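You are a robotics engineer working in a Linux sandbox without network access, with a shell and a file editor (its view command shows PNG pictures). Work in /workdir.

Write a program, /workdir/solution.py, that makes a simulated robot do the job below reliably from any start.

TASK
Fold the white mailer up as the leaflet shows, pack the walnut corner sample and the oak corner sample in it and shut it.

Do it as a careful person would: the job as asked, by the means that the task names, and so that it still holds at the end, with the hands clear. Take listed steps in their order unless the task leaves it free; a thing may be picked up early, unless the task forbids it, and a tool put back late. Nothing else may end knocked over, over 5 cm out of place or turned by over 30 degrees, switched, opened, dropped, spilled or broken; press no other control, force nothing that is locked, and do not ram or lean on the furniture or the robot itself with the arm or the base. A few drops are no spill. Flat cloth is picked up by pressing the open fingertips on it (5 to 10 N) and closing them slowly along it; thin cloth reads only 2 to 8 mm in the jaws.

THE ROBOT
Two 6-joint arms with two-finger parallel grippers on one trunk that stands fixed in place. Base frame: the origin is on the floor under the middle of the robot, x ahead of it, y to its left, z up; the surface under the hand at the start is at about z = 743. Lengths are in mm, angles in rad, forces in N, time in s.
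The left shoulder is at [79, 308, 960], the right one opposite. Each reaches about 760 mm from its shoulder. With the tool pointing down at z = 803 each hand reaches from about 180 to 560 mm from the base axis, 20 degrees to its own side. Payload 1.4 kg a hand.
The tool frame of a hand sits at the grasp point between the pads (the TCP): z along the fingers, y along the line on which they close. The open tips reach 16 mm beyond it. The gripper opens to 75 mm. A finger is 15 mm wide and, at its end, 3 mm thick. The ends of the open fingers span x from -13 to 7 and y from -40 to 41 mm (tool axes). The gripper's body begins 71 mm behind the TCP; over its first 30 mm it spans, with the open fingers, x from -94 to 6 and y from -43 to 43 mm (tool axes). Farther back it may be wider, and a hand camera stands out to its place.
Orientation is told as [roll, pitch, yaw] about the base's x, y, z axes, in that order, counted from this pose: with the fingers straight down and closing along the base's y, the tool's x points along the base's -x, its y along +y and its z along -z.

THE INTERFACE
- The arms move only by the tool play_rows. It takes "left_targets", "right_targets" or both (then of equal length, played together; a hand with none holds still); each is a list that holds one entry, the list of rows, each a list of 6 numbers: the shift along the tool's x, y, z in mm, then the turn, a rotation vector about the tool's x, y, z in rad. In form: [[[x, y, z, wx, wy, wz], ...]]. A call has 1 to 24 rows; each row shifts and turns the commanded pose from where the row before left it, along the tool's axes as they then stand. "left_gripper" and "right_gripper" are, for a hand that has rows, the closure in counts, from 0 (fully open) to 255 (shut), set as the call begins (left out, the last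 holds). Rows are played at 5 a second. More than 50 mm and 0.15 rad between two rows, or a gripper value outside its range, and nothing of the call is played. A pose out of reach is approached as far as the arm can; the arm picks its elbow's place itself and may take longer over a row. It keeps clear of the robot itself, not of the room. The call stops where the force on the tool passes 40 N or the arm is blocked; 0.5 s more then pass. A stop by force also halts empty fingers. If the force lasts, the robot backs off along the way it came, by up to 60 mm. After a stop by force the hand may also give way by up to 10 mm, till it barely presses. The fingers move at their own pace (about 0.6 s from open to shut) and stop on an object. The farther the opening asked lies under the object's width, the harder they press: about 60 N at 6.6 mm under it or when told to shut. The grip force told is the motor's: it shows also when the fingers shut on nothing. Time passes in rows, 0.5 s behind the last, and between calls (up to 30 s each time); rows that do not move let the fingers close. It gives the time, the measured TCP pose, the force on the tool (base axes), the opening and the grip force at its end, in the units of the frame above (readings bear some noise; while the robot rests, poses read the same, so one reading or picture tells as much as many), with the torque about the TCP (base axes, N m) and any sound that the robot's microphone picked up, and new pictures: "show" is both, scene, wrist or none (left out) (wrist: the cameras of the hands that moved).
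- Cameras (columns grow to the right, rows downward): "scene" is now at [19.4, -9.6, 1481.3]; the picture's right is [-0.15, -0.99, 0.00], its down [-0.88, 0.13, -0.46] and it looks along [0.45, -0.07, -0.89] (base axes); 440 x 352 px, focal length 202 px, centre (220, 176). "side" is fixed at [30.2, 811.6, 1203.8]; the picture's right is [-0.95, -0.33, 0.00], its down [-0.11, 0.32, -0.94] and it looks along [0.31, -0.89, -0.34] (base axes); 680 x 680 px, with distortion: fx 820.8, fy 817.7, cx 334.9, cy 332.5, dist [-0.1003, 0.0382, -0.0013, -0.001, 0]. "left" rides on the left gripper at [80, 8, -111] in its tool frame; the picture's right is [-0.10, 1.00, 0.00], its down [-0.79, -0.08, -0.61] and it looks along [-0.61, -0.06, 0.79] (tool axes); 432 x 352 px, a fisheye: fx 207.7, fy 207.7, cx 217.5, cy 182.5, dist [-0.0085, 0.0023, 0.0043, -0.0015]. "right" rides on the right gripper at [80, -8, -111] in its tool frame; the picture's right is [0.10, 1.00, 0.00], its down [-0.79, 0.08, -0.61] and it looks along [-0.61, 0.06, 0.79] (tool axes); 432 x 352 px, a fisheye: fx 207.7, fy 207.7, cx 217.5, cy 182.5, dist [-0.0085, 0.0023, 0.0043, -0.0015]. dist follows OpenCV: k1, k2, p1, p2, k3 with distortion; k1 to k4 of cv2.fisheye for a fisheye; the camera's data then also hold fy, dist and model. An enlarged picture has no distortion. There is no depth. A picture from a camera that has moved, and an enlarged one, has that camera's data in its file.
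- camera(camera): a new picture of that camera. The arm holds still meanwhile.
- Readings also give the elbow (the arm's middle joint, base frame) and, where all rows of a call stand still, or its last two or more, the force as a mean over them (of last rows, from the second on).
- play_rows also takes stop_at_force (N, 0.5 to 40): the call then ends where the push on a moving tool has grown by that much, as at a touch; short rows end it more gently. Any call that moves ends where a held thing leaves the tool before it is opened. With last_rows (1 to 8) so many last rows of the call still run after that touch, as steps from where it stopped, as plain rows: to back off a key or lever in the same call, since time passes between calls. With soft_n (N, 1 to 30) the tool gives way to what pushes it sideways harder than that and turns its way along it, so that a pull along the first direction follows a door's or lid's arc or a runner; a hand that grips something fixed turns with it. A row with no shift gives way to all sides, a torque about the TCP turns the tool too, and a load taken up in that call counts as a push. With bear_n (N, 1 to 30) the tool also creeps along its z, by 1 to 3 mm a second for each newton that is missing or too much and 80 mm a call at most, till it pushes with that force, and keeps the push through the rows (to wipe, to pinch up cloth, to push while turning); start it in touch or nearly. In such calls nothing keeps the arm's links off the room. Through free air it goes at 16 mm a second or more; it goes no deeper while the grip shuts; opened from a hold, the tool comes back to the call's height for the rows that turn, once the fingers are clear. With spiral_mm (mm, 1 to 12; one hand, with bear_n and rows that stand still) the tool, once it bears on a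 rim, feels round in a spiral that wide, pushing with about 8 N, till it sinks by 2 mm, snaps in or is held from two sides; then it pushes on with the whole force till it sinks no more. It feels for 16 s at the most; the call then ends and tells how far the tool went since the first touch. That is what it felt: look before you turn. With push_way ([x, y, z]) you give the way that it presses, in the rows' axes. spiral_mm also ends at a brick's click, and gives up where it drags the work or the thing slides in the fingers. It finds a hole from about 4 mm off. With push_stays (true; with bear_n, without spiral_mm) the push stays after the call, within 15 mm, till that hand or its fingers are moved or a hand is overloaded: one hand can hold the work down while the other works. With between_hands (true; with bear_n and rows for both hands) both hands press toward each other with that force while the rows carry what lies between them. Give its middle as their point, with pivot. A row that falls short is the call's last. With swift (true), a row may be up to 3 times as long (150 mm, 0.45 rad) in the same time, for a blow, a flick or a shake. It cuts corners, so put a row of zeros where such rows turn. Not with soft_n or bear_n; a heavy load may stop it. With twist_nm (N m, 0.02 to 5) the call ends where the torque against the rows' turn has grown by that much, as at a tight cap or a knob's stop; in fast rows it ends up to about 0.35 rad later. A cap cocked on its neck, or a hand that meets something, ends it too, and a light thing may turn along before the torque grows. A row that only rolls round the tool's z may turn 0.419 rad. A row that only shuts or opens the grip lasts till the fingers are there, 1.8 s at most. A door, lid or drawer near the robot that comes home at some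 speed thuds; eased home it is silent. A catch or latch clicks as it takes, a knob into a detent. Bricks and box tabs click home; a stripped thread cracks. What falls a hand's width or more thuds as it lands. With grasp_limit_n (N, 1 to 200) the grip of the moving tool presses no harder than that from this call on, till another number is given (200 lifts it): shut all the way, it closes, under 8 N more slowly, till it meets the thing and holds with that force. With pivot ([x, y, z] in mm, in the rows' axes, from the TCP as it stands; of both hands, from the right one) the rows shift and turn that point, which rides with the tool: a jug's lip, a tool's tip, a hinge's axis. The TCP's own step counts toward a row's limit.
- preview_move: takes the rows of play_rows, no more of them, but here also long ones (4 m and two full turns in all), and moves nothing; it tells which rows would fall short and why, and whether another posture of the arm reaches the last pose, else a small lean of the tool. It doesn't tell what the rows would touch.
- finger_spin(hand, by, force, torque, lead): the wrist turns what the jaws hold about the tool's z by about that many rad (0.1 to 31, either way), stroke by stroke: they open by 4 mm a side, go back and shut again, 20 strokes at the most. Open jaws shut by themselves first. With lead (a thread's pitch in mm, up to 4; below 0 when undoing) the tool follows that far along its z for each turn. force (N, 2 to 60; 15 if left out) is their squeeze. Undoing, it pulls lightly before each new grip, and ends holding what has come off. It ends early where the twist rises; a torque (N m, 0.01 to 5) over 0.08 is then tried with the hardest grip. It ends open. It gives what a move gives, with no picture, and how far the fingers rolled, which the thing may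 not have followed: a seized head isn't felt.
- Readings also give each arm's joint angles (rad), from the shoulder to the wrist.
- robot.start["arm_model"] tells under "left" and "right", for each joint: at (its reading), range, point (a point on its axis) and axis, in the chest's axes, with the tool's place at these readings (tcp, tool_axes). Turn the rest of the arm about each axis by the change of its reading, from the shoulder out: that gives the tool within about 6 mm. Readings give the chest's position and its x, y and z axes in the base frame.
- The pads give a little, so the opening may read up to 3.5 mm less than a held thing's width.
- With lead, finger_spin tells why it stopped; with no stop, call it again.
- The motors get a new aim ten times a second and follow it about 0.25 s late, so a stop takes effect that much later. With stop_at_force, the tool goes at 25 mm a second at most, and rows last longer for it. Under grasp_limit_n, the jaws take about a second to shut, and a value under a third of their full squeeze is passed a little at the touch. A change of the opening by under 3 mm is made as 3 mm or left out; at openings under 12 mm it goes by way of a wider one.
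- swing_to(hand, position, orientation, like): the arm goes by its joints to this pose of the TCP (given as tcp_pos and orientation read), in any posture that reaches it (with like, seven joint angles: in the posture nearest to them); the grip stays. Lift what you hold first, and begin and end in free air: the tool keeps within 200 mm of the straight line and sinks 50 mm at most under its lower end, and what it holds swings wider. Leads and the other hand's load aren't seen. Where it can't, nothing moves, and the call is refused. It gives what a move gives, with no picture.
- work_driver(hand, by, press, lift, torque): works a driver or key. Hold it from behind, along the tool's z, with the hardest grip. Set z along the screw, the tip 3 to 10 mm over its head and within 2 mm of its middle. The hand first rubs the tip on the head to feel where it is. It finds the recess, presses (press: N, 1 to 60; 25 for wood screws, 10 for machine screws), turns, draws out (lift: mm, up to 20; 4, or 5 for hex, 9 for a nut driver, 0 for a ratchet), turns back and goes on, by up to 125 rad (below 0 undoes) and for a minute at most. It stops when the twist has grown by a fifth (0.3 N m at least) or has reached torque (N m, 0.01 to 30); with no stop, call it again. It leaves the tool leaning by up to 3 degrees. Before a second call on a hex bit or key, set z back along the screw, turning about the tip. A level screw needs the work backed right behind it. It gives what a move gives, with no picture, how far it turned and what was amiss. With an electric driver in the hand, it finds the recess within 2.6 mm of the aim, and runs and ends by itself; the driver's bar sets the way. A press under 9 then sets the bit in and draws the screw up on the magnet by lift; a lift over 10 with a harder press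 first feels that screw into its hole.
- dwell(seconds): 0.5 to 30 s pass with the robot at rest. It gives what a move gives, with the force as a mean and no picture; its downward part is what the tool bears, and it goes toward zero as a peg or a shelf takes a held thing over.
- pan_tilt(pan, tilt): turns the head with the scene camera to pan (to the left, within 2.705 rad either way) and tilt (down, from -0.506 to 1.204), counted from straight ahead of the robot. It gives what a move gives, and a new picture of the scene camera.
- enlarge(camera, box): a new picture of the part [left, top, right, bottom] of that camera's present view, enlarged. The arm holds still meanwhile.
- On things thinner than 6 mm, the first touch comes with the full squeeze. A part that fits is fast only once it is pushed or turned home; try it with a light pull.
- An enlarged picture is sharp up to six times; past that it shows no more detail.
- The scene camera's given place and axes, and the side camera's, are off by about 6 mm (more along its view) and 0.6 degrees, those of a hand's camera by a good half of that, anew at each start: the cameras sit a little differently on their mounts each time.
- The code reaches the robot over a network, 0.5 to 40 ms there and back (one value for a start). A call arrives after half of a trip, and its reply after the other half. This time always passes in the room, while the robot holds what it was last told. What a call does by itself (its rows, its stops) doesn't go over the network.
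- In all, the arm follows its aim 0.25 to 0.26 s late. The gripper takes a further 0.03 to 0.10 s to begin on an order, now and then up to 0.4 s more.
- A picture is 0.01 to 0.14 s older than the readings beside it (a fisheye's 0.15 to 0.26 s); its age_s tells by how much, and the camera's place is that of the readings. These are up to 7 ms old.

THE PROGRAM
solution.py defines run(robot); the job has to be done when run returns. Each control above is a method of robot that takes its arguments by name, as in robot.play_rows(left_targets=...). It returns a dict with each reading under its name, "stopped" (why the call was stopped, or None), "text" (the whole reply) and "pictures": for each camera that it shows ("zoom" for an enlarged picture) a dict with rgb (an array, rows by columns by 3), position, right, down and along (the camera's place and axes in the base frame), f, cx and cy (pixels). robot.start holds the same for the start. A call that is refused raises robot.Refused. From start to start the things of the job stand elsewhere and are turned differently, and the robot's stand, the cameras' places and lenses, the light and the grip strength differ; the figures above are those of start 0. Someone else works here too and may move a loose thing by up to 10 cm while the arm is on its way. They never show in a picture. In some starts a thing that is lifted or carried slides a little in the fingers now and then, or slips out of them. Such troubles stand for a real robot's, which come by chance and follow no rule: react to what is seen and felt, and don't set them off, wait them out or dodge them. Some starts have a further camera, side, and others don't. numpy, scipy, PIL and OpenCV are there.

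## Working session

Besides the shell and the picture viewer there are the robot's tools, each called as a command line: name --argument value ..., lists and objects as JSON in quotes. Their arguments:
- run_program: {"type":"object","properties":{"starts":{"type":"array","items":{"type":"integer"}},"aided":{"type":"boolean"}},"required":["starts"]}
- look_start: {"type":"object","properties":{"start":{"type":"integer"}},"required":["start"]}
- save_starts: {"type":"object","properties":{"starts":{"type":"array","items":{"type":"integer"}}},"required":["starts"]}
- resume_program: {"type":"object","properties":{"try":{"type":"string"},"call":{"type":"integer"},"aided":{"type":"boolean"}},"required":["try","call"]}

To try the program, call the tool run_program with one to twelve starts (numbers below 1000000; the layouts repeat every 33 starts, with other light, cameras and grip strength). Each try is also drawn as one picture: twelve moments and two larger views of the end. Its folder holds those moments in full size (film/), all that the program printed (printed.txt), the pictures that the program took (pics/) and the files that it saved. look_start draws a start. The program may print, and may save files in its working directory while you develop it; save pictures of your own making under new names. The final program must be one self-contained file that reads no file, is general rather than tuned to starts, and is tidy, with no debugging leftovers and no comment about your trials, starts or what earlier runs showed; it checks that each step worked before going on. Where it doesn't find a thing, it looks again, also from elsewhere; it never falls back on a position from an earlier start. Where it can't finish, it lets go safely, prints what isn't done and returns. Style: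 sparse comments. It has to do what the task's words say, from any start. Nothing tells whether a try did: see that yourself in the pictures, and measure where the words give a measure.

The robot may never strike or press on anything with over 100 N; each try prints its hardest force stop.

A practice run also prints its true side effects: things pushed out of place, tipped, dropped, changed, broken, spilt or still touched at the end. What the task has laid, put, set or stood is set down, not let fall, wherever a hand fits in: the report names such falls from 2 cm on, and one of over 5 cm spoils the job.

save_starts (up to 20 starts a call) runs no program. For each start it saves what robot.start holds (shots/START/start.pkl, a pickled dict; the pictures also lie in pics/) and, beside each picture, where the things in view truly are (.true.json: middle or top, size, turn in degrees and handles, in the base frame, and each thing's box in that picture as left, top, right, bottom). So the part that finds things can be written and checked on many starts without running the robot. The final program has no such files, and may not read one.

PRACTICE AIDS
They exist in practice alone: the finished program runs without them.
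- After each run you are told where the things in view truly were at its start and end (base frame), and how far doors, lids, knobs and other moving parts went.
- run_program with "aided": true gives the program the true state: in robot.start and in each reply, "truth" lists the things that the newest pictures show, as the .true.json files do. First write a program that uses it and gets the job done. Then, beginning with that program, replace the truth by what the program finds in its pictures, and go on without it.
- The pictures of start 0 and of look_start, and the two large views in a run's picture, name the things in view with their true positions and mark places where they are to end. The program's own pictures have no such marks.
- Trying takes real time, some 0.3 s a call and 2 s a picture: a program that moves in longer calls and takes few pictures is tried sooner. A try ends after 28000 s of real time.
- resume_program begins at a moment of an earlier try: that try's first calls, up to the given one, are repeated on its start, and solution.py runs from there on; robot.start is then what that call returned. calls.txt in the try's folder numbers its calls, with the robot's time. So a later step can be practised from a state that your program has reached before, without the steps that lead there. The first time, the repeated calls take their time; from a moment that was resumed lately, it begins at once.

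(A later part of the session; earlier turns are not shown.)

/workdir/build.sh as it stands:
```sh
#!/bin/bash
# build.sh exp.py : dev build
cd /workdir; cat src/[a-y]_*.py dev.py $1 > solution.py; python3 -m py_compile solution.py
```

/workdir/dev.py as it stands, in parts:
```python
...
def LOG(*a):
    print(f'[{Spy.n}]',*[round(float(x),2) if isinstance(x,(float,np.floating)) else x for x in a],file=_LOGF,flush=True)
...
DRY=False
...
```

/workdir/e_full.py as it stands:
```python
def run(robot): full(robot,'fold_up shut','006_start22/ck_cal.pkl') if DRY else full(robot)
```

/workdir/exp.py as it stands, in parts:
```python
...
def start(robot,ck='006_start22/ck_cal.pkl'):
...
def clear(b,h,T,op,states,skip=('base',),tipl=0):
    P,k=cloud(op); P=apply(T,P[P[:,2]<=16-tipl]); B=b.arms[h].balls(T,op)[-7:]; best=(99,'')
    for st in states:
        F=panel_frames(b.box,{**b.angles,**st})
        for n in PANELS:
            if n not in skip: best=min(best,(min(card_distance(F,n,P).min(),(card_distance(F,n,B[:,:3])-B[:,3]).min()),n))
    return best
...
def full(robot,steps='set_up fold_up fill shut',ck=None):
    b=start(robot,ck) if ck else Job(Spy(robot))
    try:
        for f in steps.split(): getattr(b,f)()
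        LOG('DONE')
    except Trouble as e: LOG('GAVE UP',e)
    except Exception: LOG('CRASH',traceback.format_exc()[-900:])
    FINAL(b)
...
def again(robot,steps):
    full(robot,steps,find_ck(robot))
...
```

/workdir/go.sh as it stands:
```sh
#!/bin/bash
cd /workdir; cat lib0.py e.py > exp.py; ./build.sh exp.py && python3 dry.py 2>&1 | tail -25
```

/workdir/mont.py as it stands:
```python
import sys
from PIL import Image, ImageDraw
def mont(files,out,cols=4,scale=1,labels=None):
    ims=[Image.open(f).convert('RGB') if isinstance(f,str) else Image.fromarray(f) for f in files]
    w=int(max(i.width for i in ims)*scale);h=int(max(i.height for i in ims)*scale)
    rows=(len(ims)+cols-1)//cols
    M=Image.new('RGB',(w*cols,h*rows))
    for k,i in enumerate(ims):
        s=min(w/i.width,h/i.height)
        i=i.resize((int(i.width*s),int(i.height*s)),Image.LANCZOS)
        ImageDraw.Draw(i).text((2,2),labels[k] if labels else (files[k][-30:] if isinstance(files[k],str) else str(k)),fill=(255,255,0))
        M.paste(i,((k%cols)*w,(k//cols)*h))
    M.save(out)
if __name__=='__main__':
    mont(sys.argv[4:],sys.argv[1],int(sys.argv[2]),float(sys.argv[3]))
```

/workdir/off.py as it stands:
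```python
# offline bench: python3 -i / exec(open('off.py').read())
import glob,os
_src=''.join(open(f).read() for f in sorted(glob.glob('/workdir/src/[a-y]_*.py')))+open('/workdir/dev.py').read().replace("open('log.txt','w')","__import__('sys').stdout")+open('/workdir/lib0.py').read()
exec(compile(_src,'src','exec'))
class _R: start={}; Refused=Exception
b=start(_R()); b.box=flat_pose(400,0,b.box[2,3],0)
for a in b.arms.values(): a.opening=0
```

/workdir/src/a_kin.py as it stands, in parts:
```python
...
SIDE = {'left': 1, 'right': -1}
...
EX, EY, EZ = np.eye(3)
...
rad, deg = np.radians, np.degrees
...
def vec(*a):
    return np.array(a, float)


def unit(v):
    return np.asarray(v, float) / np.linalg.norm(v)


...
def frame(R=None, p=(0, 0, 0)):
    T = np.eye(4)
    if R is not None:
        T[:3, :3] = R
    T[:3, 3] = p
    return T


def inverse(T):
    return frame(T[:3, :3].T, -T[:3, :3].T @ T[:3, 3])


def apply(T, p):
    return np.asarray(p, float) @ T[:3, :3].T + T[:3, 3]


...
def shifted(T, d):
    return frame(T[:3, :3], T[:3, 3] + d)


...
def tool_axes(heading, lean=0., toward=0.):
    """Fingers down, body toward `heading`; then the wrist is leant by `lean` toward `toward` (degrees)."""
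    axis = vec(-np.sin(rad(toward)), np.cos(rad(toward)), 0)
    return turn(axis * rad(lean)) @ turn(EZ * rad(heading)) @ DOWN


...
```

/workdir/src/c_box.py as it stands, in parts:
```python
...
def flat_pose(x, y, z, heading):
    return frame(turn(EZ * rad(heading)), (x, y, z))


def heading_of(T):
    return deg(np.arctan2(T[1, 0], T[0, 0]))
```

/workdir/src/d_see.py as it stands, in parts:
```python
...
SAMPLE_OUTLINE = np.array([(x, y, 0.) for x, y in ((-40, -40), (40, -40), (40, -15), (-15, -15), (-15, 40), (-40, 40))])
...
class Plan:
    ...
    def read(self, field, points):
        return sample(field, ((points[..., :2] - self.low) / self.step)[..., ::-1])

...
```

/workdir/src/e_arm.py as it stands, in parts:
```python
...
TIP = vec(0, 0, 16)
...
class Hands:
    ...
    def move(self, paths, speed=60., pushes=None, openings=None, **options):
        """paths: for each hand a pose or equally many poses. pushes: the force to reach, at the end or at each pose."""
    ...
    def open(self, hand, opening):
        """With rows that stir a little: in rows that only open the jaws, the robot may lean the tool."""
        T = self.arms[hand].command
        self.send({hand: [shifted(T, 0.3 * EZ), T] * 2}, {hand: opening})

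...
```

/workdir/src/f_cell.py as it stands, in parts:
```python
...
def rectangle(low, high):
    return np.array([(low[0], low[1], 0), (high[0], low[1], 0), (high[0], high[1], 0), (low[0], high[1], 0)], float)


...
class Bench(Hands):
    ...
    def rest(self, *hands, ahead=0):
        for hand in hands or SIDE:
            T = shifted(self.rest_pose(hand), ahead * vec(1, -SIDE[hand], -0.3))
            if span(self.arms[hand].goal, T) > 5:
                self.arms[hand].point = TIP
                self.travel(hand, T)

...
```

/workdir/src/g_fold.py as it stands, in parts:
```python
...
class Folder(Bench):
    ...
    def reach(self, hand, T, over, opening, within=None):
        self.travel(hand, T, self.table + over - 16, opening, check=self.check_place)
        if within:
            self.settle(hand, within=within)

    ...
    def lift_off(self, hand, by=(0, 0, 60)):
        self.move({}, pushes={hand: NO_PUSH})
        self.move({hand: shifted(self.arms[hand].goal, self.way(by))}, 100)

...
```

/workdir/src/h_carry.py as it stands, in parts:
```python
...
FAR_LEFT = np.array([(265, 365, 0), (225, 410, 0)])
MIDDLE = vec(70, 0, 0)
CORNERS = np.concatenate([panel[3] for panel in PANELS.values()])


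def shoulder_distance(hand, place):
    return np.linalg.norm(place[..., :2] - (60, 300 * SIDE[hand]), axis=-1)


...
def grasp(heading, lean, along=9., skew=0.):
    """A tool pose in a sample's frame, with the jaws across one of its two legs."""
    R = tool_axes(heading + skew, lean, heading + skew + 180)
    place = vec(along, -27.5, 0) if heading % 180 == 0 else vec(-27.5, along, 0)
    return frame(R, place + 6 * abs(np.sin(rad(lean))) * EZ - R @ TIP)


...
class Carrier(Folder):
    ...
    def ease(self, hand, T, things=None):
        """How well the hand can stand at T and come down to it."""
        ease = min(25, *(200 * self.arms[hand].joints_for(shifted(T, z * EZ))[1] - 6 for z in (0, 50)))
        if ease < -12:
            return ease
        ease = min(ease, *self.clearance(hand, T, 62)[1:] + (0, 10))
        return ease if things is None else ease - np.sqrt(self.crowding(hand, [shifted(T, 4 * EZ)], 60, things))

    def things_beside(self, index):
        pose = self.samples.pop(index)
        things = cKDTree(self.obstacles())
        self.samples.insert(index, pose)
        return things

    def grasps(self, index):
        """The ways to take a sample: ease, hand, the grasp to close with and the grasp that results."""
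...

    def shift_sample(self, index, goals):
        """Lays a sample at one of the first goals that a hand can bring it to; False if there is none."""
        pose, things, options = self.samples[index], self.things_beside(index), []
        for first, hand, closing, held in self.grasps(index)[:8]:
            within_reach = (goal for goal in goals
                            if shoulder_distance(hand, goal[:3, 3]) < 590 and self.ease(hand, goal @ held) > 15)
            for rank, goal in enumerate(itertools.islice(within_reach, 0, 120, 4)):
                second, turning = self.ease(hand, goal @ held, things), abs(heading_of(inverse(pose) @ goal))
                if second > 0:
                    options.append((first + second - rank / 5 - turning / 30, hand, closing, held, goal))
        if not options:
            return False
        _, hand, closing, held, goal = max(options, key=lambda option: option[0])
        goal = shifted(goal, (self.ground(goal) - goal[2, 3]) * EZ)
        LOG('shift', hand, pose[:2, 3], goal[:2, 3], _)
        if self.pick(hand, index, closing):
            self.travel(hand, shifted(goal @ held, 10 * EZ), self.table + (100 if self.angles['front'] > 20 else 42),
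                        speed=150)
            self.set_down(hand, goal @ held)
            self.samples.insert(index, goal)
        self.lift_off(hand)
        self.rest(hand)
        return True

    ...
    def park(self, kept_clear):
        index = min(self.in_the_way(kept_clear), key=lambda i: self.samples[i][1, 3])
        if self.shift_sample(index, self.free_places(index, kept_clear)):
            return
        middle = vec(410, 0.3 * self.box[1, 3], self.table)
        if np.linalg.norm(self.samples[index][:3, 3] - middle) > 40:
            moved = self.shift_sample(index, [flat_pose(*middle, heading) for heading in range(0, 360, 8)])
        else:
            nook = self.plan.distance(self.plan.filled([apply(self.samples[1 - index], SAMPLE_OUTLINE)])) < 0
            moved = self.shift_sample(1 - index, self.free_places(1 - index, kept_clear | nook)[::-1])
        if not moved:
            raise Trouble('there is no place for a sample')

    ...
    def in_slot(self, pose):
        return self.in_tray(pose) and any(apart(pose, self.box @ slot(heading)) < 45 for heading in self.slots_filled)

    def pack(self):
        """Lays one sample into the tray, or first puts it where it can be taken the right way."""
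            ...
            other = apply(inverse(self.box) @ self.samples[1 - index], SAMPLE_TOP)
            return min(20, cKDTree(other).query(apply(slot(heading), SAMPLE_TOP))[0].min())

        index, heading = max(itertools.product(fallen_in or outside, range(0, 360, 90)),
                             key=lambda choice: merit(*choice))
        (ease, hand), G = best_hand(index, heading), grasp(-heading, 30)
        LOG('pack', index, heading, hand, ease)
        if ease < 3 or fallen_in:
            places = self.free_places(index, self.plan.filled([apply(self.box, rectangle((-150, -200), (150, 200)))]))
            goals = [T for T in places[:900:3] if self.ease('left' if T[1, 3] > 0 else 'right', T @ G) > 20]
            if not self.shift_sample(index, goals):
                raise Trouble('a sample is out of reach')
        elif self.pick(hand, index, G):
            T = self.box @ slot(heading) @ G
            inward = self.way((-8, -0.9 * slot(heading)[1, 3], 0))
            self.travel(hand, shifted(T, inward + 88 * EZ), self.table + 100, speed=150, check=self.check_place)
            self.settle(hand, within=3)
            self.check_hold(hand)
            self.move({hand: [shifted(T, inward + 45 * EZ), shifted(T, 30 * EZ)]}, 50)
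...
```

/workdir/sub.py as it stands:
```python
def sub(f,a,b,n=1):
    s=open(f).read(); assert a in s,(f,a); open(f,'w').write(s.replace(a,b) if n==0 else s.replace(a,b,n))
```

```bash
cd /workdir && sed -n 2,3p src/d_see.py && python3 - <<'E'
from sub import sub
sub('src/h_carry.py','''    def shift_sample(self, index, goals):''','''    def rake(self, index):
        """Draws a sample that lies too far off to be grasped nearer by its top; False if it is not far off."""
        tops, things = apply(self.samples[index], SAMPLE_RIDGE), self.things_beside(index)
        hand = min(SIDE, key=lambda hand: shoulder_distance(hand, tops.mean(0)))
        out = (tops.mean(0) - (60, 300 * SIDE[hand], 0)) * (1, 1, 0)
        heading = deg(np.arctan2(out[1], out[0]))
        axes = [tool_axes(heading + roll, lean, heading + 180) for roll in (75, -75) for lean in (45, 55, 64)]
        T = max((frame(R, top - R @ TIP) for R in axes for top in tops),
                key=lambda T: self.ease(hand, T, things) - abs(np.cross(apply(T, TIP) - tops.mean(0), unit(out))[2]) / 2)
        LOG('rake', hand, np.linalg.norm(out), self.ease(hand, T, things), apply(inverse(self.samples[index]) @ T, TIP))
        if np.linalg.norm(out) < 600 or self.ease(hand, T, things) < -12:
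            return False
        self.arms[hand].point = TIP
        self.reach(hand, shifted(T, 14 * EZ), 110, 0, 3)
        self.move({hand: T}, 20)
        self.move({}, pushes={hand: -4 * EZ})
        self.move({hand: shifted(T, -100 * unit(out))}, 35)
        self.lift_off(hand)
        self.rest(hand)
        return True

    def shift_sample(self, index, goals):''')
sub('src/h_carry.py','''        if not options:
            return False
''','''        if not options:
            return self.rake(index)
''')
sub('src/h_carry.py','''MIDDLE = vec(70, 0, 0)
''','''MIDDLE = vec(70, 0, 0)
SAMPLE_RIDGE = np.array([(*place, 18.) for along in range(-32, 33, 8) for place in ((along, -32), (-32, along))])
''')
E
cat > e.py <<'E'
def run(robot):
    if DRY: return full(robot,'fold_up shut','006_start22/ck_cal.pkl')
    again(robot,'fill')
E
./go.sh 2>&1 | tail -1
```

```text
SAMPLE_BLOCKS = np.array([list(itertools.product((-40, x), (-40, y), (0, z)))
                          for x, y, z in ((40, -25, 20), (-25, 40, 20), (40, -15, 12), (-15, 40, 12))], float)
dry ok
```

resume_program --try "162_start399" --call 588 --aided true

```text
start 399: the program crashed; ended at 993 s after 0 calls; force stops 0; side effects: none; picture: runs/163_start399/film.png
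truly, at the start (base frame, mm): white mailer middle [444.0, -123.0, 744.0], turned -95.0 degrees; walnut corner sample middle [709.0, 222.0, 752.0], turned -22.0 degrees; white mailer inside top [448.0, -124.0, 745.0], turned -95.0 degrees; oak corner sample middle [451.0, -505.0, 752.0], turned -139.0 degrees; white mailer right front ear middle [336.0, -249.0, 744.0], turned to -0.0 degrees (shut 90.0, open 0.0); white mailer right outer wall middle [431.0, -263.0, 744.0], turned to 0.0 degrees (shut 90.0, open 0.0); white mailer front wall middle [347.0, -115.0, 744.0], turned to 0.0 degrees (shut 90.0, open 0.0); white mailer right wall top middle [428.0, -298.0, 744.0], turned to -0.0 degrees (shut 90.0, open 0.0); white mailer right inner wall middle [425.0, -332.0, 744.0], turned to -0.0 degrees (shut 90.0, open 0.0); shirt mount middle [562.0, 532.0, 741.0], turned -101.0 degrees; white mailer right back ear middle [528.0, -266.0, 744.0], turned to 0.0 degrees (shut 90.0, open 0.0); packing work board middle [550.0, -233.0, 738.0], turned -95.0 degrees; white mailer back wall middle [542.0, -132.0, 744.0], turned to 0.0 degrees (shut 90.0, open 0.0); white mailer left front ear middle [360.0, 20.0, 744.0], turned to -0.0 degrees (shut 90.0, open 0.0); white mailer left outer wall middle [457.0, 16.0, 744.0], turned to 0.0 degrees (shut 90.0, open 0.0); white mailer right lid wing middle [628.0, -261.0, 744.0], turned to 0.0 degrees (shut 90.0, open 0.0)
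truly, at the end (base frame, mm): white mailer middle [431.0, -16.0, 744.0], turned -88.0 degrees; walnut corner sample middle [773.0, 153.0, 752.0], turned -23.0 degrees; white mailer inside top [435.0, -15.0, 745.0], turned -88.0 degrees; oak corner sample middle [439.0, 3.0, 755.0], turned -179.0 degrees; white mailer left wall top middle [427.0, 90.0, 806.0], turned to 92.4 degrees (shut 90.0, open 0.0); white mailer left lid wing middle [474.0, 83.0, 874.0], turned to 90.7 degrees (shut 90.0, open 0.0); white mailer left front ear middle [390.0, 88.0, 774.0], turned to 89.6 degrees (shut 90.0, open 0.0); white mailer left outer wall middle [427.0, 93.0, 775.0], turned to 89.6 degrees (shut 90.0, open 0.0); white mailer left inner wall middle [427.0, 86.0, 775.0], turned to 87.0 degrees (shut 90.0, open 0.0); white mailer left back ear middle [464.0, 91.0, 774.0], turned to 89.6 degrees (shut 90.0, open 0.0); shirt mount middle [562.0, 532.0, 741.0], turned -101.0 degrees
truly, parts that move: white mailer right front ear turns from 90 (shut) to 0 (open) degrees: -0 at the start, -4.7 to 157.7 on the way, 89.6 at the end; white mailer right outer wall turns from 90 (shut) to 0 (open) degrees: 0 at the start, -0.1 to 90.5 on the way, 89.6 at the end; white mailer front wall turns from 90 (shut) to 0 (open) degrees: 0 at the start, 0 to 137.1 on the way, 89.5 at the end; white mailer right wall top turns from 90 (shut) to 0 (open) degrees: -0 at the start, -0 to 99.5 on the way, 90.8 at the end; white mailer right inner wall turns from 90 (shut) to 0 (open) degrees: -0 at the start, -0 to 112.8 on the way, 88.5 at the end; white mailer right back ear turns from 90 (shut) to 0 (open) degrees: 0 at the start, -8.6 to 164 on the way, 89.6 at the end; white mailer back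 wall turns from 90 (shut) to 0 (open) degrees: 0 at the start, 0 to 91.2 on the way, 89.1 at the end; white mailer left front ear turns from 90 (shut) to 0 (open) degrees: -0 at the start, -4.7 to 113.6 on the way, 89.6 at the end
Traceback (most recent call last):
  File "solution.py", line 2671, in run
    again(robot,'fill')
    ~~~~~^^^^^^^^^^^^^^
  File "solution.py", line 2659, in again
    full(robot,steps,find_ck(robot))
    ~~~~^^^^^^^^^^^^^^^^^^^^^^^^^^^^
  File "solution.py", line 2647, in full
    b=start(robot,ck) if ck else Job(Spy(robot))
                                 ~~~^^^^^^^^^^^^
  File "solution.py", line 990, in __init__
    self.scene = robot.start['pictures']['scene']
                 ~~~~~~~~~~~~~~~~~~~~~~~^^^^^^^^^
KeyError: 'scene'
```

```bash
cd /workdir && sed -i "s/again(robot,'fill')/full(robot,'fill','162_start399\/ck_588.pkl')/" e.py && ./go.sh 2>&1 | tail -1
```

```text
dry ok
```

resume_program --try "162_start399" --call 588 --aided true

```text
start 399: the program ran to its end; ended at 1146 s after 117 calls; force stops 0; side effects: none; picture: runs/164_start399/film.png
truly, at the start (base frame, mm): white mailer middle [444.0, -123.0, 744.0], turned -95.0 degrees; walnut corner sample middle [709.0, 222.0, 752.0], turned -22.0 degrees; white mailer inside top [448.0, -124.0, 745.0], turned -95.0 degrees; oak corner sample middle [451.0, -505.0, 752.0], turned -139.0 degrees; white mailer right front ear middle [336.0, -249.0, 744.0], turned to -0.0 degrees (shut 90.0, open 0.0); white mailer right outer wall middle [431.0, -263.0, 744.0], turned to 0.0 degrees (shut 90.0, open 0.0); white mailer front wall middle [347.0, -115.0, 744.0], turned to 0.0 degrees (shut 90.0, open 0.0); white mailer right wall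 top middle [428.0, -298.0, 744.0], turned to -0.0 degrees (shut 90.0, open 0.0); white mailer right inner wall middle [425.0, -332.0, 744.0], turned to -0.0 degrees (shut 90.0, open 0.0); shirt mount middle [562.0, 532.0, 741.0], turned -101.0 degrees; white mailer right back ear middle [528.0, -266.0, 744.0], turned to 0.0 degrees (shut 90.0, open 0.0); packing work board middle [550.0, -233.0, 738.0], turned -95.0 degrees; white mailer back wall middle [542.0, -132.0, 744.0], turned to 0.0 degrees (shut 90.0, open 0.0); white mailer left front ear middle [360.0, 20.0, 744.0], turned to -0.0 degrees (shut 90.0, open 0.0); white mailer left outer wall middle [457.0, 16.0, 744.0], turned to 0.0 degrees (shut 90.0, open 0.0); white mailer right lid wing middle [628.0, -261.0, 744.0], turned to 0.0 degrees (shut 90.0, open 0.0)
truly, at the end (base frame, mm): white mailer middle [431.0, -16.0, 744.0], turned -88.0 degrees; walnut corner sample middle [432.0, -32.0, 755.0], turned 93.0 degrees; white mailer inside top [435.0, -15.0, 745.0], turned -88.0 degrees; oak corner sample middle [439.0, 3.0, 755.0], turned -179.0 degrees; white mailer left wall top middle [427.0, 90.0, 806.0], turned to 92.4 degrees (shut 90.0, open 0.0); white mailer left lid wing middle [474.0, 83.0, 874.0], turned to 90.7 degrees (shut 90.0, open 0.0); white mailer left outer wall middle [427.0, 93.0, 775.0], turned to 89.6 degrees (shut 90.0, open 0.0); white mailer left inner wall middle [427.0, 86.0, 775.0], turned to 87.0 degrees (shut 90.0, open 0.0); shirt mount middle [562.0, 532.0, 741.0], turned -101.0 degrees
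truly, parts that move: white mailer right front ear turns from 90 (shut) to 0 (open) degrees: -0 at the start, -0 to 89.6 on the way, 89.6 at the end; white mailer right outer wall turns from 90 (shut) to 0 (open) degrees: 0 at the start, 0 to 89.6 on the way, 89.6 at the end; white mailer front wall turns from 90 (shut) to 0 (open) degrees: 0 at the start, 0 to 89.5 on the way, 89.5 at the end; white mailer right wall top turns from 90 (shut) to 0 (open) degrees: -0 at the start, -0 to 90.8 on the way, 90.8 at the end; white mailer right inner wall turns from 90 (shut) to 0 (open) degrees: -0 at the start, -0 to 88.5 on the way, 88.5 at the end; white mailer right back ear turns from 90 (shut) to 0 (open) degrees: 0 at the start, 0 to 0 on the way, 0 at the end; white mailer back wall turns from 90 (shut) to 0 (open) degrees: 0 at the start, 0 to 89.2 on the way, 89.2 at the end; white mailer left front ear turns from 90 (shut) to 0 (open) degrees: -0 at the start, -0 to -0 on the way, -0 at the end
```

```bash
cd /workdir && cat runs/164_start399/log.txt | cut -c1-150; python3 mont.py m.png 4 1 $(ls runs/164_start399/pics/*_zoom.png | tail -3) $(ls runs/164_start399/pics/*_scene.png | tail -1)
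```

```text
[589] look (-0,-0,0) q83
[591] sample [770.2 158.2 743.6] -23.0 0.7 0.93 3484
[592] sample [435.5   7.  746.6] -178.5 0.64 0.99 5413
[592] STAGE pack the samples
[592] pack 0 0 left -202.61
[592] rake left 705.45 25.0 [-32. -16.  18.]
[607] look (-0,-0,-0) q82
[609] sample [770.7 157.3 743.6] -21.5 0.68 0.94 3458
[610] sample [435.5   7.  746.6] -178.5 0.64 0.99 5415
[610] STAGE pack the samples
[610] pack 0 0 left -204.61
[610] rake left 706.43 25.0 [-32. -16.  18.]
[624] look (0,-0,0) q83
[626] sample [769.7 157.4 743.6] -23.0 0.67 0.95 3532
[627] sample [436.    7.  746.6] -178.5 0.64 0.99 5423
[627] STAGE pack the samples
[627] pack 0 0 left -202.07
[627] rake left 705.14 25.0 [-32. -16.  18.]
[640] look (-0,0,-0) q83
[642] sample [678.6 193.2 743.6] 70.25 0.7 0.91 3917
[643] sample [436.    7.  746.6] -178.5 0.64 0.99 5426
[643] STAGE pack the samples
[643] pack 0 0 left -217.27
[643] shift left [678.6 193.2] [630. 250.] 42.66
[653] sample [688.4 189.2 743.6] 73.0 0.65 0.87 2999
[653] again 12.8 0.0 0.73
[656] picked 27.1 [-28.7   5.3   6.6] 12.8
[669] look (-0,-0,0) q83
[671] sample [623.6 257.3 743.6] 31.5 0.66 0.96 4110
[672] sample [436.    7.  746.6] -178.5 0.64 0.99 5429
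[672] STAGE pack the samples
[672] pack 0 0 left 25
[680] sample [626.  256.9 743.6] 31.5 0.71 0.96 4986
[680] again 2.45 0.03 0.95
[683] picked 27.1 [  7.4 -31.9   2.8] 2.45
[702] look (0,-0,-0) q83
[704] sample [432.5 -25.5 746.6] 3.0 0.66 0.93 4898
[705] sample [436.    7.  746.6] -179.25 0.55 0.99 5363
[705] DONE
[705] FINAL left lid wing=90.7@130 lid=-1.3@128 back wall=89.2@31 tuck flap=0.1@220 right lid wing=90.3@130 wal@11 oak@11
```

View /workdir/m.png

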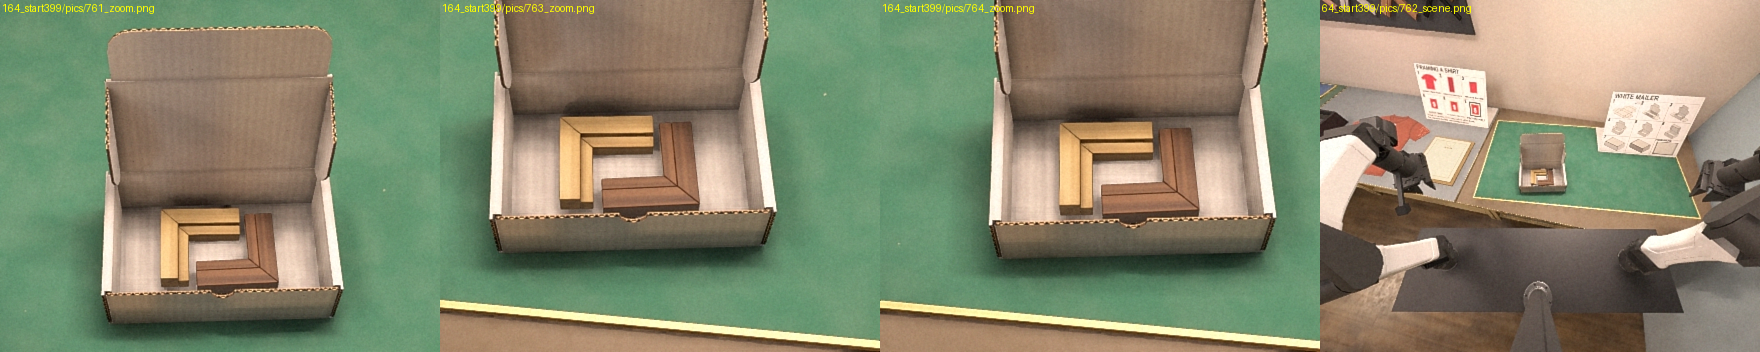

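```bash
cd /workdir && python3 - <<'E'
import re
s=open('src/h_carry.py').read()
a=s.index('    def rake(self'); e=s.index('    def shift_sample')
s=s[:a]+'''    def rake(self, index):
        """Draws a sample that lies too far off to be grasped nearer by its ridge; False if that is no help."""
        ridge, things = apply(self.samples[index], SAMPLE_RIDGE), self.things_beside(index)
        middle = ridge.mean(0)
        hand = min(SIDE, key=lambda hand: shoulder_distance(hand, middle))
        out = unit((middle - (60, 300 * SIDE[hand], 0)) * (1, 1, 0))
        heading = deg(np.arctan2(out[1], out[0]))
        axes = [tool_axes(heading + roll, lean, heading + 180) for roll in (75, -75) for lean in (45, 55, 64)]
        T = max((frame(R, place + 14 * out - R @ TIP) for R in axes for place in ridge),
                key=lambda T: self.ease(hand, T, things) - abs(np.cross(apply(T, TIP) - middle, out)[2]))
        LOG('rake', hand, self.ease(hand, T, things), apply(inverse(self.samples[index]) @ T, TIP))
        if shoulder_distance(hand, middle) < 600 or self.ease(hand, T, things) < -30:
            return False
        self.arms[hand].point = TIP
        self.reach(hand, shifted(T, 22 * EZ), 110, 0, 3)
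        self.move({hand: T}, 20)
        self.move({}, pushes={hand: -3 * EZ})
        self.move({hand: shifted(T, -110 * out)}, 35)
        self.lift_off(hand)
        self.rest(hand)
        return True

'''+s[e:]
s=s.replace("(*place, 18.) for along","(*place, 13.) for along")
open('src/h_carry.py','w').write(s)
E
./go.sh 2>&1 | tail -1
```

```text
dry ok
```

resume_program --try "162_start399" --call 588 --aided true

```text
start 399: the program ran to its end; ended at 1032 s after 51 calls; force stops 0; side effects: none; picture: runs/165_start399/film.png
truly, at the start (base frame, mm): white mailer middle [444.0, -123.0, 744.0], turned -95.0 degrees; walnut corner sample middle [709.0, 222.0, 752.0], turned -22.0 degrees; white mailer inside top [448.0, -124.0, 745.0], turned -95.0 degrees; oak corner sample middle [451.0, -505.0, 752.0], turned -139.0 degrees; white mailer right front ear middle [336.0, -249.0, 744.0], turned to -0.0 degrees (shut 90.0, open 0.0); white mailer right outer wall middle [431.0, -263.0, 744.0], turned to 0.0 degrees (shut 90.0, open 0.0); white mailer front wall middle [347.0, -115.0, 744.0], turned to 0.0 degrees (shut 90.0, open 0.0); white mailer right wall top middle [428.0, -298.0, 744.0], turned to -0.0 degrees (shut 90.0, open 0.0); white mailer right inner wall middle [425.0, -332.0, 744.0], turned to -0.0 degrees (shut 90.0, open 0.0); shirt mount middle [562.0, 532.0, 741.0], turned -101.0 degrees; white mailer right back ear middle [528.0, -266.0, 744.0], turned to 0.0 degrees (shut 90.0, open 0.0); packing work board middle [550.0, -233.0, 738.0], turned -95.0 degrees; white mailer back wall middle [542.0, -132.0, 744.0], turned to 0.0 degrees (shut 90.0, open 0.0); white mailer left front ear middle [360.0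, 20.0, 744.0], turned to -0.0 degrees (shut 90.0, open 0.0); white mailer left outer wall middle [457.0, 16.0, 744.0], turned to 0.0 degrees (shut 90.0, open 0.0); white mailer right lid wing middle [628.0, -261.0, 744.0], turned to 0.0 degrees (shut 90.0, open 0.0)
truly, at the end (base frame, mm): white mailer middle [431.0, -16.0, 744.0], turned -88.0 degrees; walnut corner sample middle [667.0, 169.0, 752.0], turned -24.0 degrees; white mailer inside top [435.0, -15.0, 745.0], turned -88.0 degrees; oak corner sample middle [439.0, 3.0, 755.0], turned -179.0 degrees; white mailer left wall top middle [427.0, 90.0, 806.0], turned to 92.4 degrees (shut 90.0, open 0.0); white mailer left lid wing middle [474.0, 83.0, 874.0], turned to 90.7 degrees (shut 90.0, open 0.0); white mailer left outer wall middle [427.0, 93.0, 775.0], turned to 89.6 degrees (shut 90.0, open 0.0); white mailer left inner wall middle [427.0, 86.0, 775.0], turned to 87.0 degrees (shut 90.0, open 0.0); shirt mount middle [562.0, 532.0, 741.0], turned -101.0 degrees
truly, parts that move: white mailer right front ear turns from 90 (shut) to 0 (open) degrees: -0 at the start, -0 to -0 on the way, -0 at the end; white mailer right outer wall turns from 90 (shut) to 0 (open) degrees: 0 at the start, 0 to 89.6 on the way, 89.6 at the end; white mailer front wall turns from 90 (shut) to 0 (open) degrees: 0 at the start, 0 to 89.5 on the way, 89.5 at the end; white mailer right wall top turns from 90 (shut) to 0 (open) degrees: -0 at the start, -0 to 90.8 on the way, 90.8 at the end; white mailer right inner wall turns from 90 (shut) to 0 (open) degrees: -0 at the start, -0 to 88.5 on the way, 88.5 at the end; white mailer right back ear turns from 90 (shut) to 0 (open) degrees: 0 at the start, 0 to 0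 on the way, 0 at the end; white mailer back wall turns from 90 (shut) to 0 (open) degrees: 0 at the start, 0 to 89.1 on the way, 89.1 at the end; white mailer left front ear turns from 90 (shut) to 0 (open) degrees: -0 at the start, -0 to -0 on the way, -0 at the end
```

```bash
cd /workdir && head -22 runs/165_start399/log.txt | cut -c1-150; ls runs/165_start399/ck*; cat > t23.py <<'E'
exec(open('off.py').read())
import sys
b=start(_R(),sorted(glob.glob('runs/165_start399/ck_*.pkl'))[-1][5:])
P=b.samples[0]; print(P[:3,3],heading_of(P))
things=b.things_beside(0)
for heading in range(0,360,90):
  for lean in (30,45,52):
    print(heading,lean,*['%4.0f'%b.ease('left',P@grasp(heading,lean,al,sk),things) for al in (9,27) for sk in (0,18,-18,34,-34)])
print(len(b.grasps(0)))
for d in (560,590,610,630,650):
    o=[]
    for h in range(0,360,30):
        b.samples[0]=flat_pose(60+d*.98,300-d*.2,b.table,h); g=b.grasps(0); o.append(len(g))
    print(d,o)
E
python3 t23.py
```

```text
[589] look (-0,-0,0) q83
[591] sample [770.2 158.2 743.6] -23.0 0.7 0.93 3484
[592] sample [435.5   7.  746.6] -178.5 0.64 0.99 5413
[592] STAGE pack the samples
[592] pack 0 0 left -202.61
[592] rake left 25.0 [-18.2 -13.4  13. ]
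[604] look (-0,0,0) q83
[606] sample [665.1 174.6 743.6] -24.5 0.72 0.95 4007
[607] sample [436.    7.  746.6] -178.5 0.64 0.99 5420
[607] STAGE pack the samples
[607] pack 0 0 left -21.89
[607] rake left 25.0 [-18.3 -13.2  13. ]
[607] TROUBLE a sample is out of reach ['pack:2015']
[608] look (-0,-0,-0) q82
[610] sample [665.1 174.6 743.6] -23.75 0.71 0.95 4010
[611] sample [436.    7.  746.6] -178.5 0.64 0.99 5424
[611] STAGE pack the samples
[611] pack 0 0 left -22.17
[611] rake left 25.0 [-18.3 -13.4  13. ]
[611] TROUBLE a sample is out of reach ['pack:2015']
[612] look (0,-0,0) q82
[614] sample [665.1 174.6 743.6] -23.75 0.72 0.95 4007
runs/165_start399/ck_589.pkl
runs/165_start399/ck_592.pkl
runs/165_start399/ck_604.pkl
runs/165_start399/ck_607.pkl
runs/165_start399/ck_608.pkl
runs/165_start399/ck_611.pkl
runs/165_start399/ck_612.pkl
runs/165_start399/ck_615.pkl
runs/165_start399/ck_616.pkl
runs/165_start399/ck_619.pkl
runs/165_start399/ck_620.pkl
runs/165_start399/ck_623.pkl
runs/165_start399/ck_624.pkl
runs/165_start399/ck_627.pkl
runs/165_start399/ck_628.pkl
runs/165_start399/ck_631.pkl
runs/165_start399/ck_632.pkl
runs/165_start399/ck_635.pkl
runs/165_start399/ck_636.pkl
[665.  174.4 743.6] -24.499999999999993
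0 30  -22  -22  -36  -34  -61  -49  -50  -64  -62  -89
0 45   25   25   25   19   25   25   25   25   25    8
0 52    0    0    0   -4    0    0    0    0    0    0
90 30  -95 -147  -49 -191   11  -98 -149  -52 -194  -21
90 45  -85 -176   25 -285   16  -84 -176   25 -282   25
90 52  -84 -203    0 -335   -6  -81 -195    0 -331    0
180 30 -498 -499 -432 -442 -359 -536 -536 -470 -477 -396
180 45 -627 -628 -564 -573 -485 -668 -668 -604 -612 -524
180 52 -683 -685 -623 -633 -544 -726 -726 -665 -673 -585
270 30 -170 -119 -232  -75 -305 -182 -131 -245  -86 -321
270 45 -233 -128 -346  -48 -427 -253 -144 -363  -63 -445
270 52 -277 -136 -403  -39 -485 -298 -154 -421  -55 -503
15
560 [49, 40, 27, 27, 32, 28, 26, 38, 46, 42, 39, 40]
590 [28, 25, 22, 21, 20, 21, 22, 25, 25, 27, 31, 26]
610 [18, 20, 21, 19, 14, 19, 21, 20, 17, 19, 21, 19]
630 [9, 14, 17, 12, 9, 12, 16, 15, 12, 11, 14, 12]
650 [6, 8, 11, 8, 7, 7, 12, 9, 5, 8, 9, 9]
```

```bash
cd /workdir && cat > t24.py <<'E'
exec(open('off.py').read())
import sys,time
b=start(_R(),sys.argv[1])
class Got(Exception): pass
rec=[]
def LOG(*a): rec.append(a)
def stop(*a,**k): raise Got()
b.pick=stop; b.reach=stop
i=[k for k in (0,1) if not b.in_slot(b.samples[k])][0]
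rng=np.random.default_rng(0); t0=time.time(); n=0
print('box',b.box[:2,3],heading_of(b.box))
for x in range(780,200,-80):
    o=[]
    for y in range(480,-700,-90):
        P=flat_pose(x,y,b.table,rng.uniform(0,360)); O=apply(P,SAMPLE_OUTLINE); q=apply(inverse(b.box),O)
        if b.plan.read(b.off_board,O).max()>0 or b.plan.read(b.off_stand,O).min()<0: o.append('.'); continue
        if ((abs(q[:,0])<72)&(abs(q[:,1])<112)).any(): o.append('B'); continue
        b.samples[i]=P; rec.clear(); n+=1
        try: b.pack()
        except Got: o.append(rec[-1][0][0])
        except Trouble: o.append('X')
    print(x,*o,flush=True)
print((time.time()-t0)/n)
E
python3 t24.py 165_start399/ck_607.pkl > o1.txt 2>&1 &
sleep 5
python3 - <<'E'
from sub import sub
sub('src/h_carry.py',"rectangle((-150, -200), (150, 200))","rectangle((-150, -200), (600, 200))")
E
python3 t24.py 165_start399/ck_607.pkl > o2.txt 2>&1; wait; paste o1.txt o2.txt
```

```text
box [426.9 -10.7] 1.9846072125821133	box [426.9 -10.7] 1.9846072125821133
780 . . . r r r . . . . . . . .	780 . . . r r r . . . . . . . .
700 . . . r r r r r s . . . . .	700 . . . s s s r s s . . . . .
620 . . . s X r r X s . . . . .	620 . . . s s s s s s . . . . .
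540 . . . p B B B p p s p . . .	540 . . . p B B B p p s p . . .
460 . . . p B B B B p s p p s s	460 . . . p B B B B p s p p s s
380 . . . p B B B B p s p s s .	380 . . . p B B B B p s p s s .
300 . . . . . . . . . . . . . p	300 . . . . . . . . . . . . . p
220 . . . . . . . . . . . . . .	220 . . . . . . . . . . . . . .
1.171431303024292	1.399437006782083
```

```bash
cd /workdir && python3 - <<'E'
from sub import sub
sub('src/h_carry.py','''            return self.rake(index)
''','''            return False
''')
sub('src/h_carry.py',"            if not self.shift_sample(index, goals):","            if not (self.shift_sample(index, goals) or self.rake(index)):")
sub('src/h_carry.py',"        if not moved:","        if not (moved or self.rake(index)):")
E
grep "STAGE pack" runs/162_start452/log.txt runs/160_start356/log.txt runs/160_start349/log.txt
python3 t24.py 162_start452/ck_$(grep "STAGE pack" runs/162_start452/log.txt | sed -n 2p | tr -d '[]' | cut -d' ' -f1).pkl > o1.txt 2>&1 &
python3 t24.py 160_start349/ck_$(grep "STAGE pack" runs/160_start349/log.txt | sed -n 2p | tr -d '[]' | cut -d' ' -f1).pkl > o2.txt 2>&1; wait; paste o1.txt o2.txt
sed -i "s/'fill','162/'fill shut','162/" e.py; ./go.sh 2>&1 | tail -1
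```

```text
runs/162_start452/log.txt:[617] STAGE pack the samples
runs/162_start452/log.txt:[654] STAGE pack the samples
runs/162_start452/log.txt:[684] STAGE pack the samples
runs/160_start356/log.txt:[637] STAGE pack the samples
runs/160_start356/log.txt:[674] STAGE pack the samples
runs/160_start349/log.txt:[673] STAGE pack the samples
runs/160_start349/log.txt:[704] STAGE pack the samples
box [389.  -11.9] -2.726433069160735	box [405.1  88.6] 7.827324135485499
780 . . . . . . . . . . . . . .	780 . . . . . . . . . . . . . .
700 . . . . . . . . . . . . . .	700 . . . . . . . . . . . . . .
620 . . s s s s s s . . . . . .	620 . . s s s s . . . . . . . .
540 . . . p s s p p . . . . . .	540 s s s p s B . . . p p . . .
460 . . p p B B B s . . . p . .	460 . p p B B B p s p s p . . .
380 . . . p B B B B p s p s s .	380 . p s B B B B p p s p . . .
300 . . . s p B B s s s s s p .	300 . s s B B B s s s . . . . .
220 . . . . . . . . . . . . . .	220 . s s . . . . . . . . . . .
1.8147084137489056	1.6675584623890538
dry ok
```

resume_program --try "162_start399" --call 588 --aided true

```text
start 399: the program ran to its end; ended at 1226 s after 133 calls; force stops 0; side effects: none; picture: runs/166_start399/film.png
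truly, at the start (base frame, mm): white mailer middle [444.0, -123.0, 744.0], turned -95.0 degrees; walnut corner sample middle [709.0, 222.0, 752.0], turned -22.0 degrees; white mailer inside top [448.0, -124.0, 745.0], turned -95.0 degrees; oak corner sample middle [451.0, -505.0, 752.0], turned -139.0 degrees; white mailer right front ear middle [336.0, -249.0, 744.0], turned to -0.0 degrees (shut 90.0, open 0.0); white mailer right outer wall middle [431.0, -263.0, 744.0], turned to 0.0 degrees (shut 90.0, open 0.0); white mailer front wall middle [347.0, -115.0, 744.0], turned to 0.0 degrees (shut 90.0, open 0.0); white mailer right wall top middle [428.0, -298.0, 744.0], turned to -0.0 degrees (shut 90.0, open 0.0); white mailer right inner wall middle [425.0, -332.0, 744.0], turned to -0.0 degrees (shut 90.0, open 0.0); shirt mount middle [562.0, 532.0, 741.0], turned -101.0 degrees; white mailer right back ear middle [528.0, -266.0, 744.0], turned to 0.0 degrees (shut 90.0, open 0.0); packing work board middle [550.0, -233.0, 738.0], turned -95.0 degrees; white mailer back wall middle [542.0, -132.0, 744.0], turned to 0.0 degrees (shut 90.0, open 0.0); white mailer left front ear middle [360.0, 20.0, 744.0], turned to -0.0 degrees (shut 90.0, open 0.0); white mailer left outer wall middle [457.0, 16.0, 744.0], turned to 0.0 degrees (shut 90.0, open 0.0); white mailer right lid wing middle [628.0, -261.0, 744.0], turned to 0.0 degrees (shut 90.0, open 0.0)
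truly, at the end (base frame, mm): white mailer middle [438.0, -16.0, 744.0], turned -89.0 degrees; walnut corner sample middle [436.0, -39.0, 755.0], turned 0.0 degrees; oak corner sample middle [446.0, 2.0, 755.0], turned -180.0 degrees; white mailer left wall top middle [436.0, 89.0, 806.0], turned to 92.3 degrees (shut 90.0, open 0.0); white mailer left outer wall middle [436.0, 93.0, 775.0], turned to 89.6 degrees (shut 90.0, open 0.0); white mailer left lid wing middle [437.0, 81.0, 781.0], turned to 89.1 degrees (shut 90.0, open 0.0); shirt mount middle [562.0, 532.0, 741.0], turned -101.0 degrees
truly, parts that move: white mailer right front ear turns from 90 (shut) to 0 (open) degrees: -0 at the start, -0 to 90 on the way, 89.6 at the end; white mailer right outer wall turns from 90 (shut) to 0 (open) degrees: 0 at the start, 0 to 90.4 on the way, 89.6 at the end; white mailer front wall turns from 90 (shut) to 0 (open) degrees: 0 at the start, 0 to 89.5 on the way, 89.3 at the end; white mailer right wall top turns from 90 (shut) to 0 (open) degrees: -0 at the start, -0 to 90.9 on the way, 90.8 at the end; white mailer right inner wall turns from 90 (shut) to 0 (open) degrees: -0 at the start, -0 to 88.5 on the way, 88.5 at the end; white mailer right back ear turns from 90 (shut) to 0 (open) degrees: 0 at the start, 0 to 0 on the way, 0 at the end; white mailer back wall turns from 90 (shut) to 0 (open) degrees: 0 at the start, 0 to 91.2 on the way, 90.5 at the end; white mailer left front ear turns from 90 (shut) to 0 (open) degrees: -0 at the start, -0 to -0 on the way, -0 at the end
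```

```bash
cd /workdir && grep -v "look\|sample \[\| lid [0-9]" runs/166_start399/log.txt | cut -c1-150; cp e_full.py e.py; python3 final.py && cp solution.py final_167.py && grep -c "LOG\|DRY\|pickle" solution.py
```

```text
[592] STAGE pack the samples
[592] pack 0 0 left -202.61
[592] rake left 25.0 [-18.2 -13.4  13. ]
[607] STAGE pack the samples
[607] pack 0 0 left -21.29
[607] shift left [663.8 175.2] [645. 250.] 41.68
[614] again 3.44 0.0 0.92
[617] picked 27.4 [  9.  -29.7   3.8] 3.44
[635] STAGE pack the samples
[635] pack 0 0 left 25
[644] again 2.32 0.11 0.95
[647] picked 27.1 [ 10.3 -33.4   2.4] 2.32
[666] STAGE shut the lid
[721] DONE
[721] FINAL left lid wing=89.1@37 lid=91.5@60 back wall=90.5@31 tuck flap=88.0@30 right lid wing=90.3@37 wal@11 oak@11
unused attrs set()
undefined set()
2395 lines; 0 long
0
```

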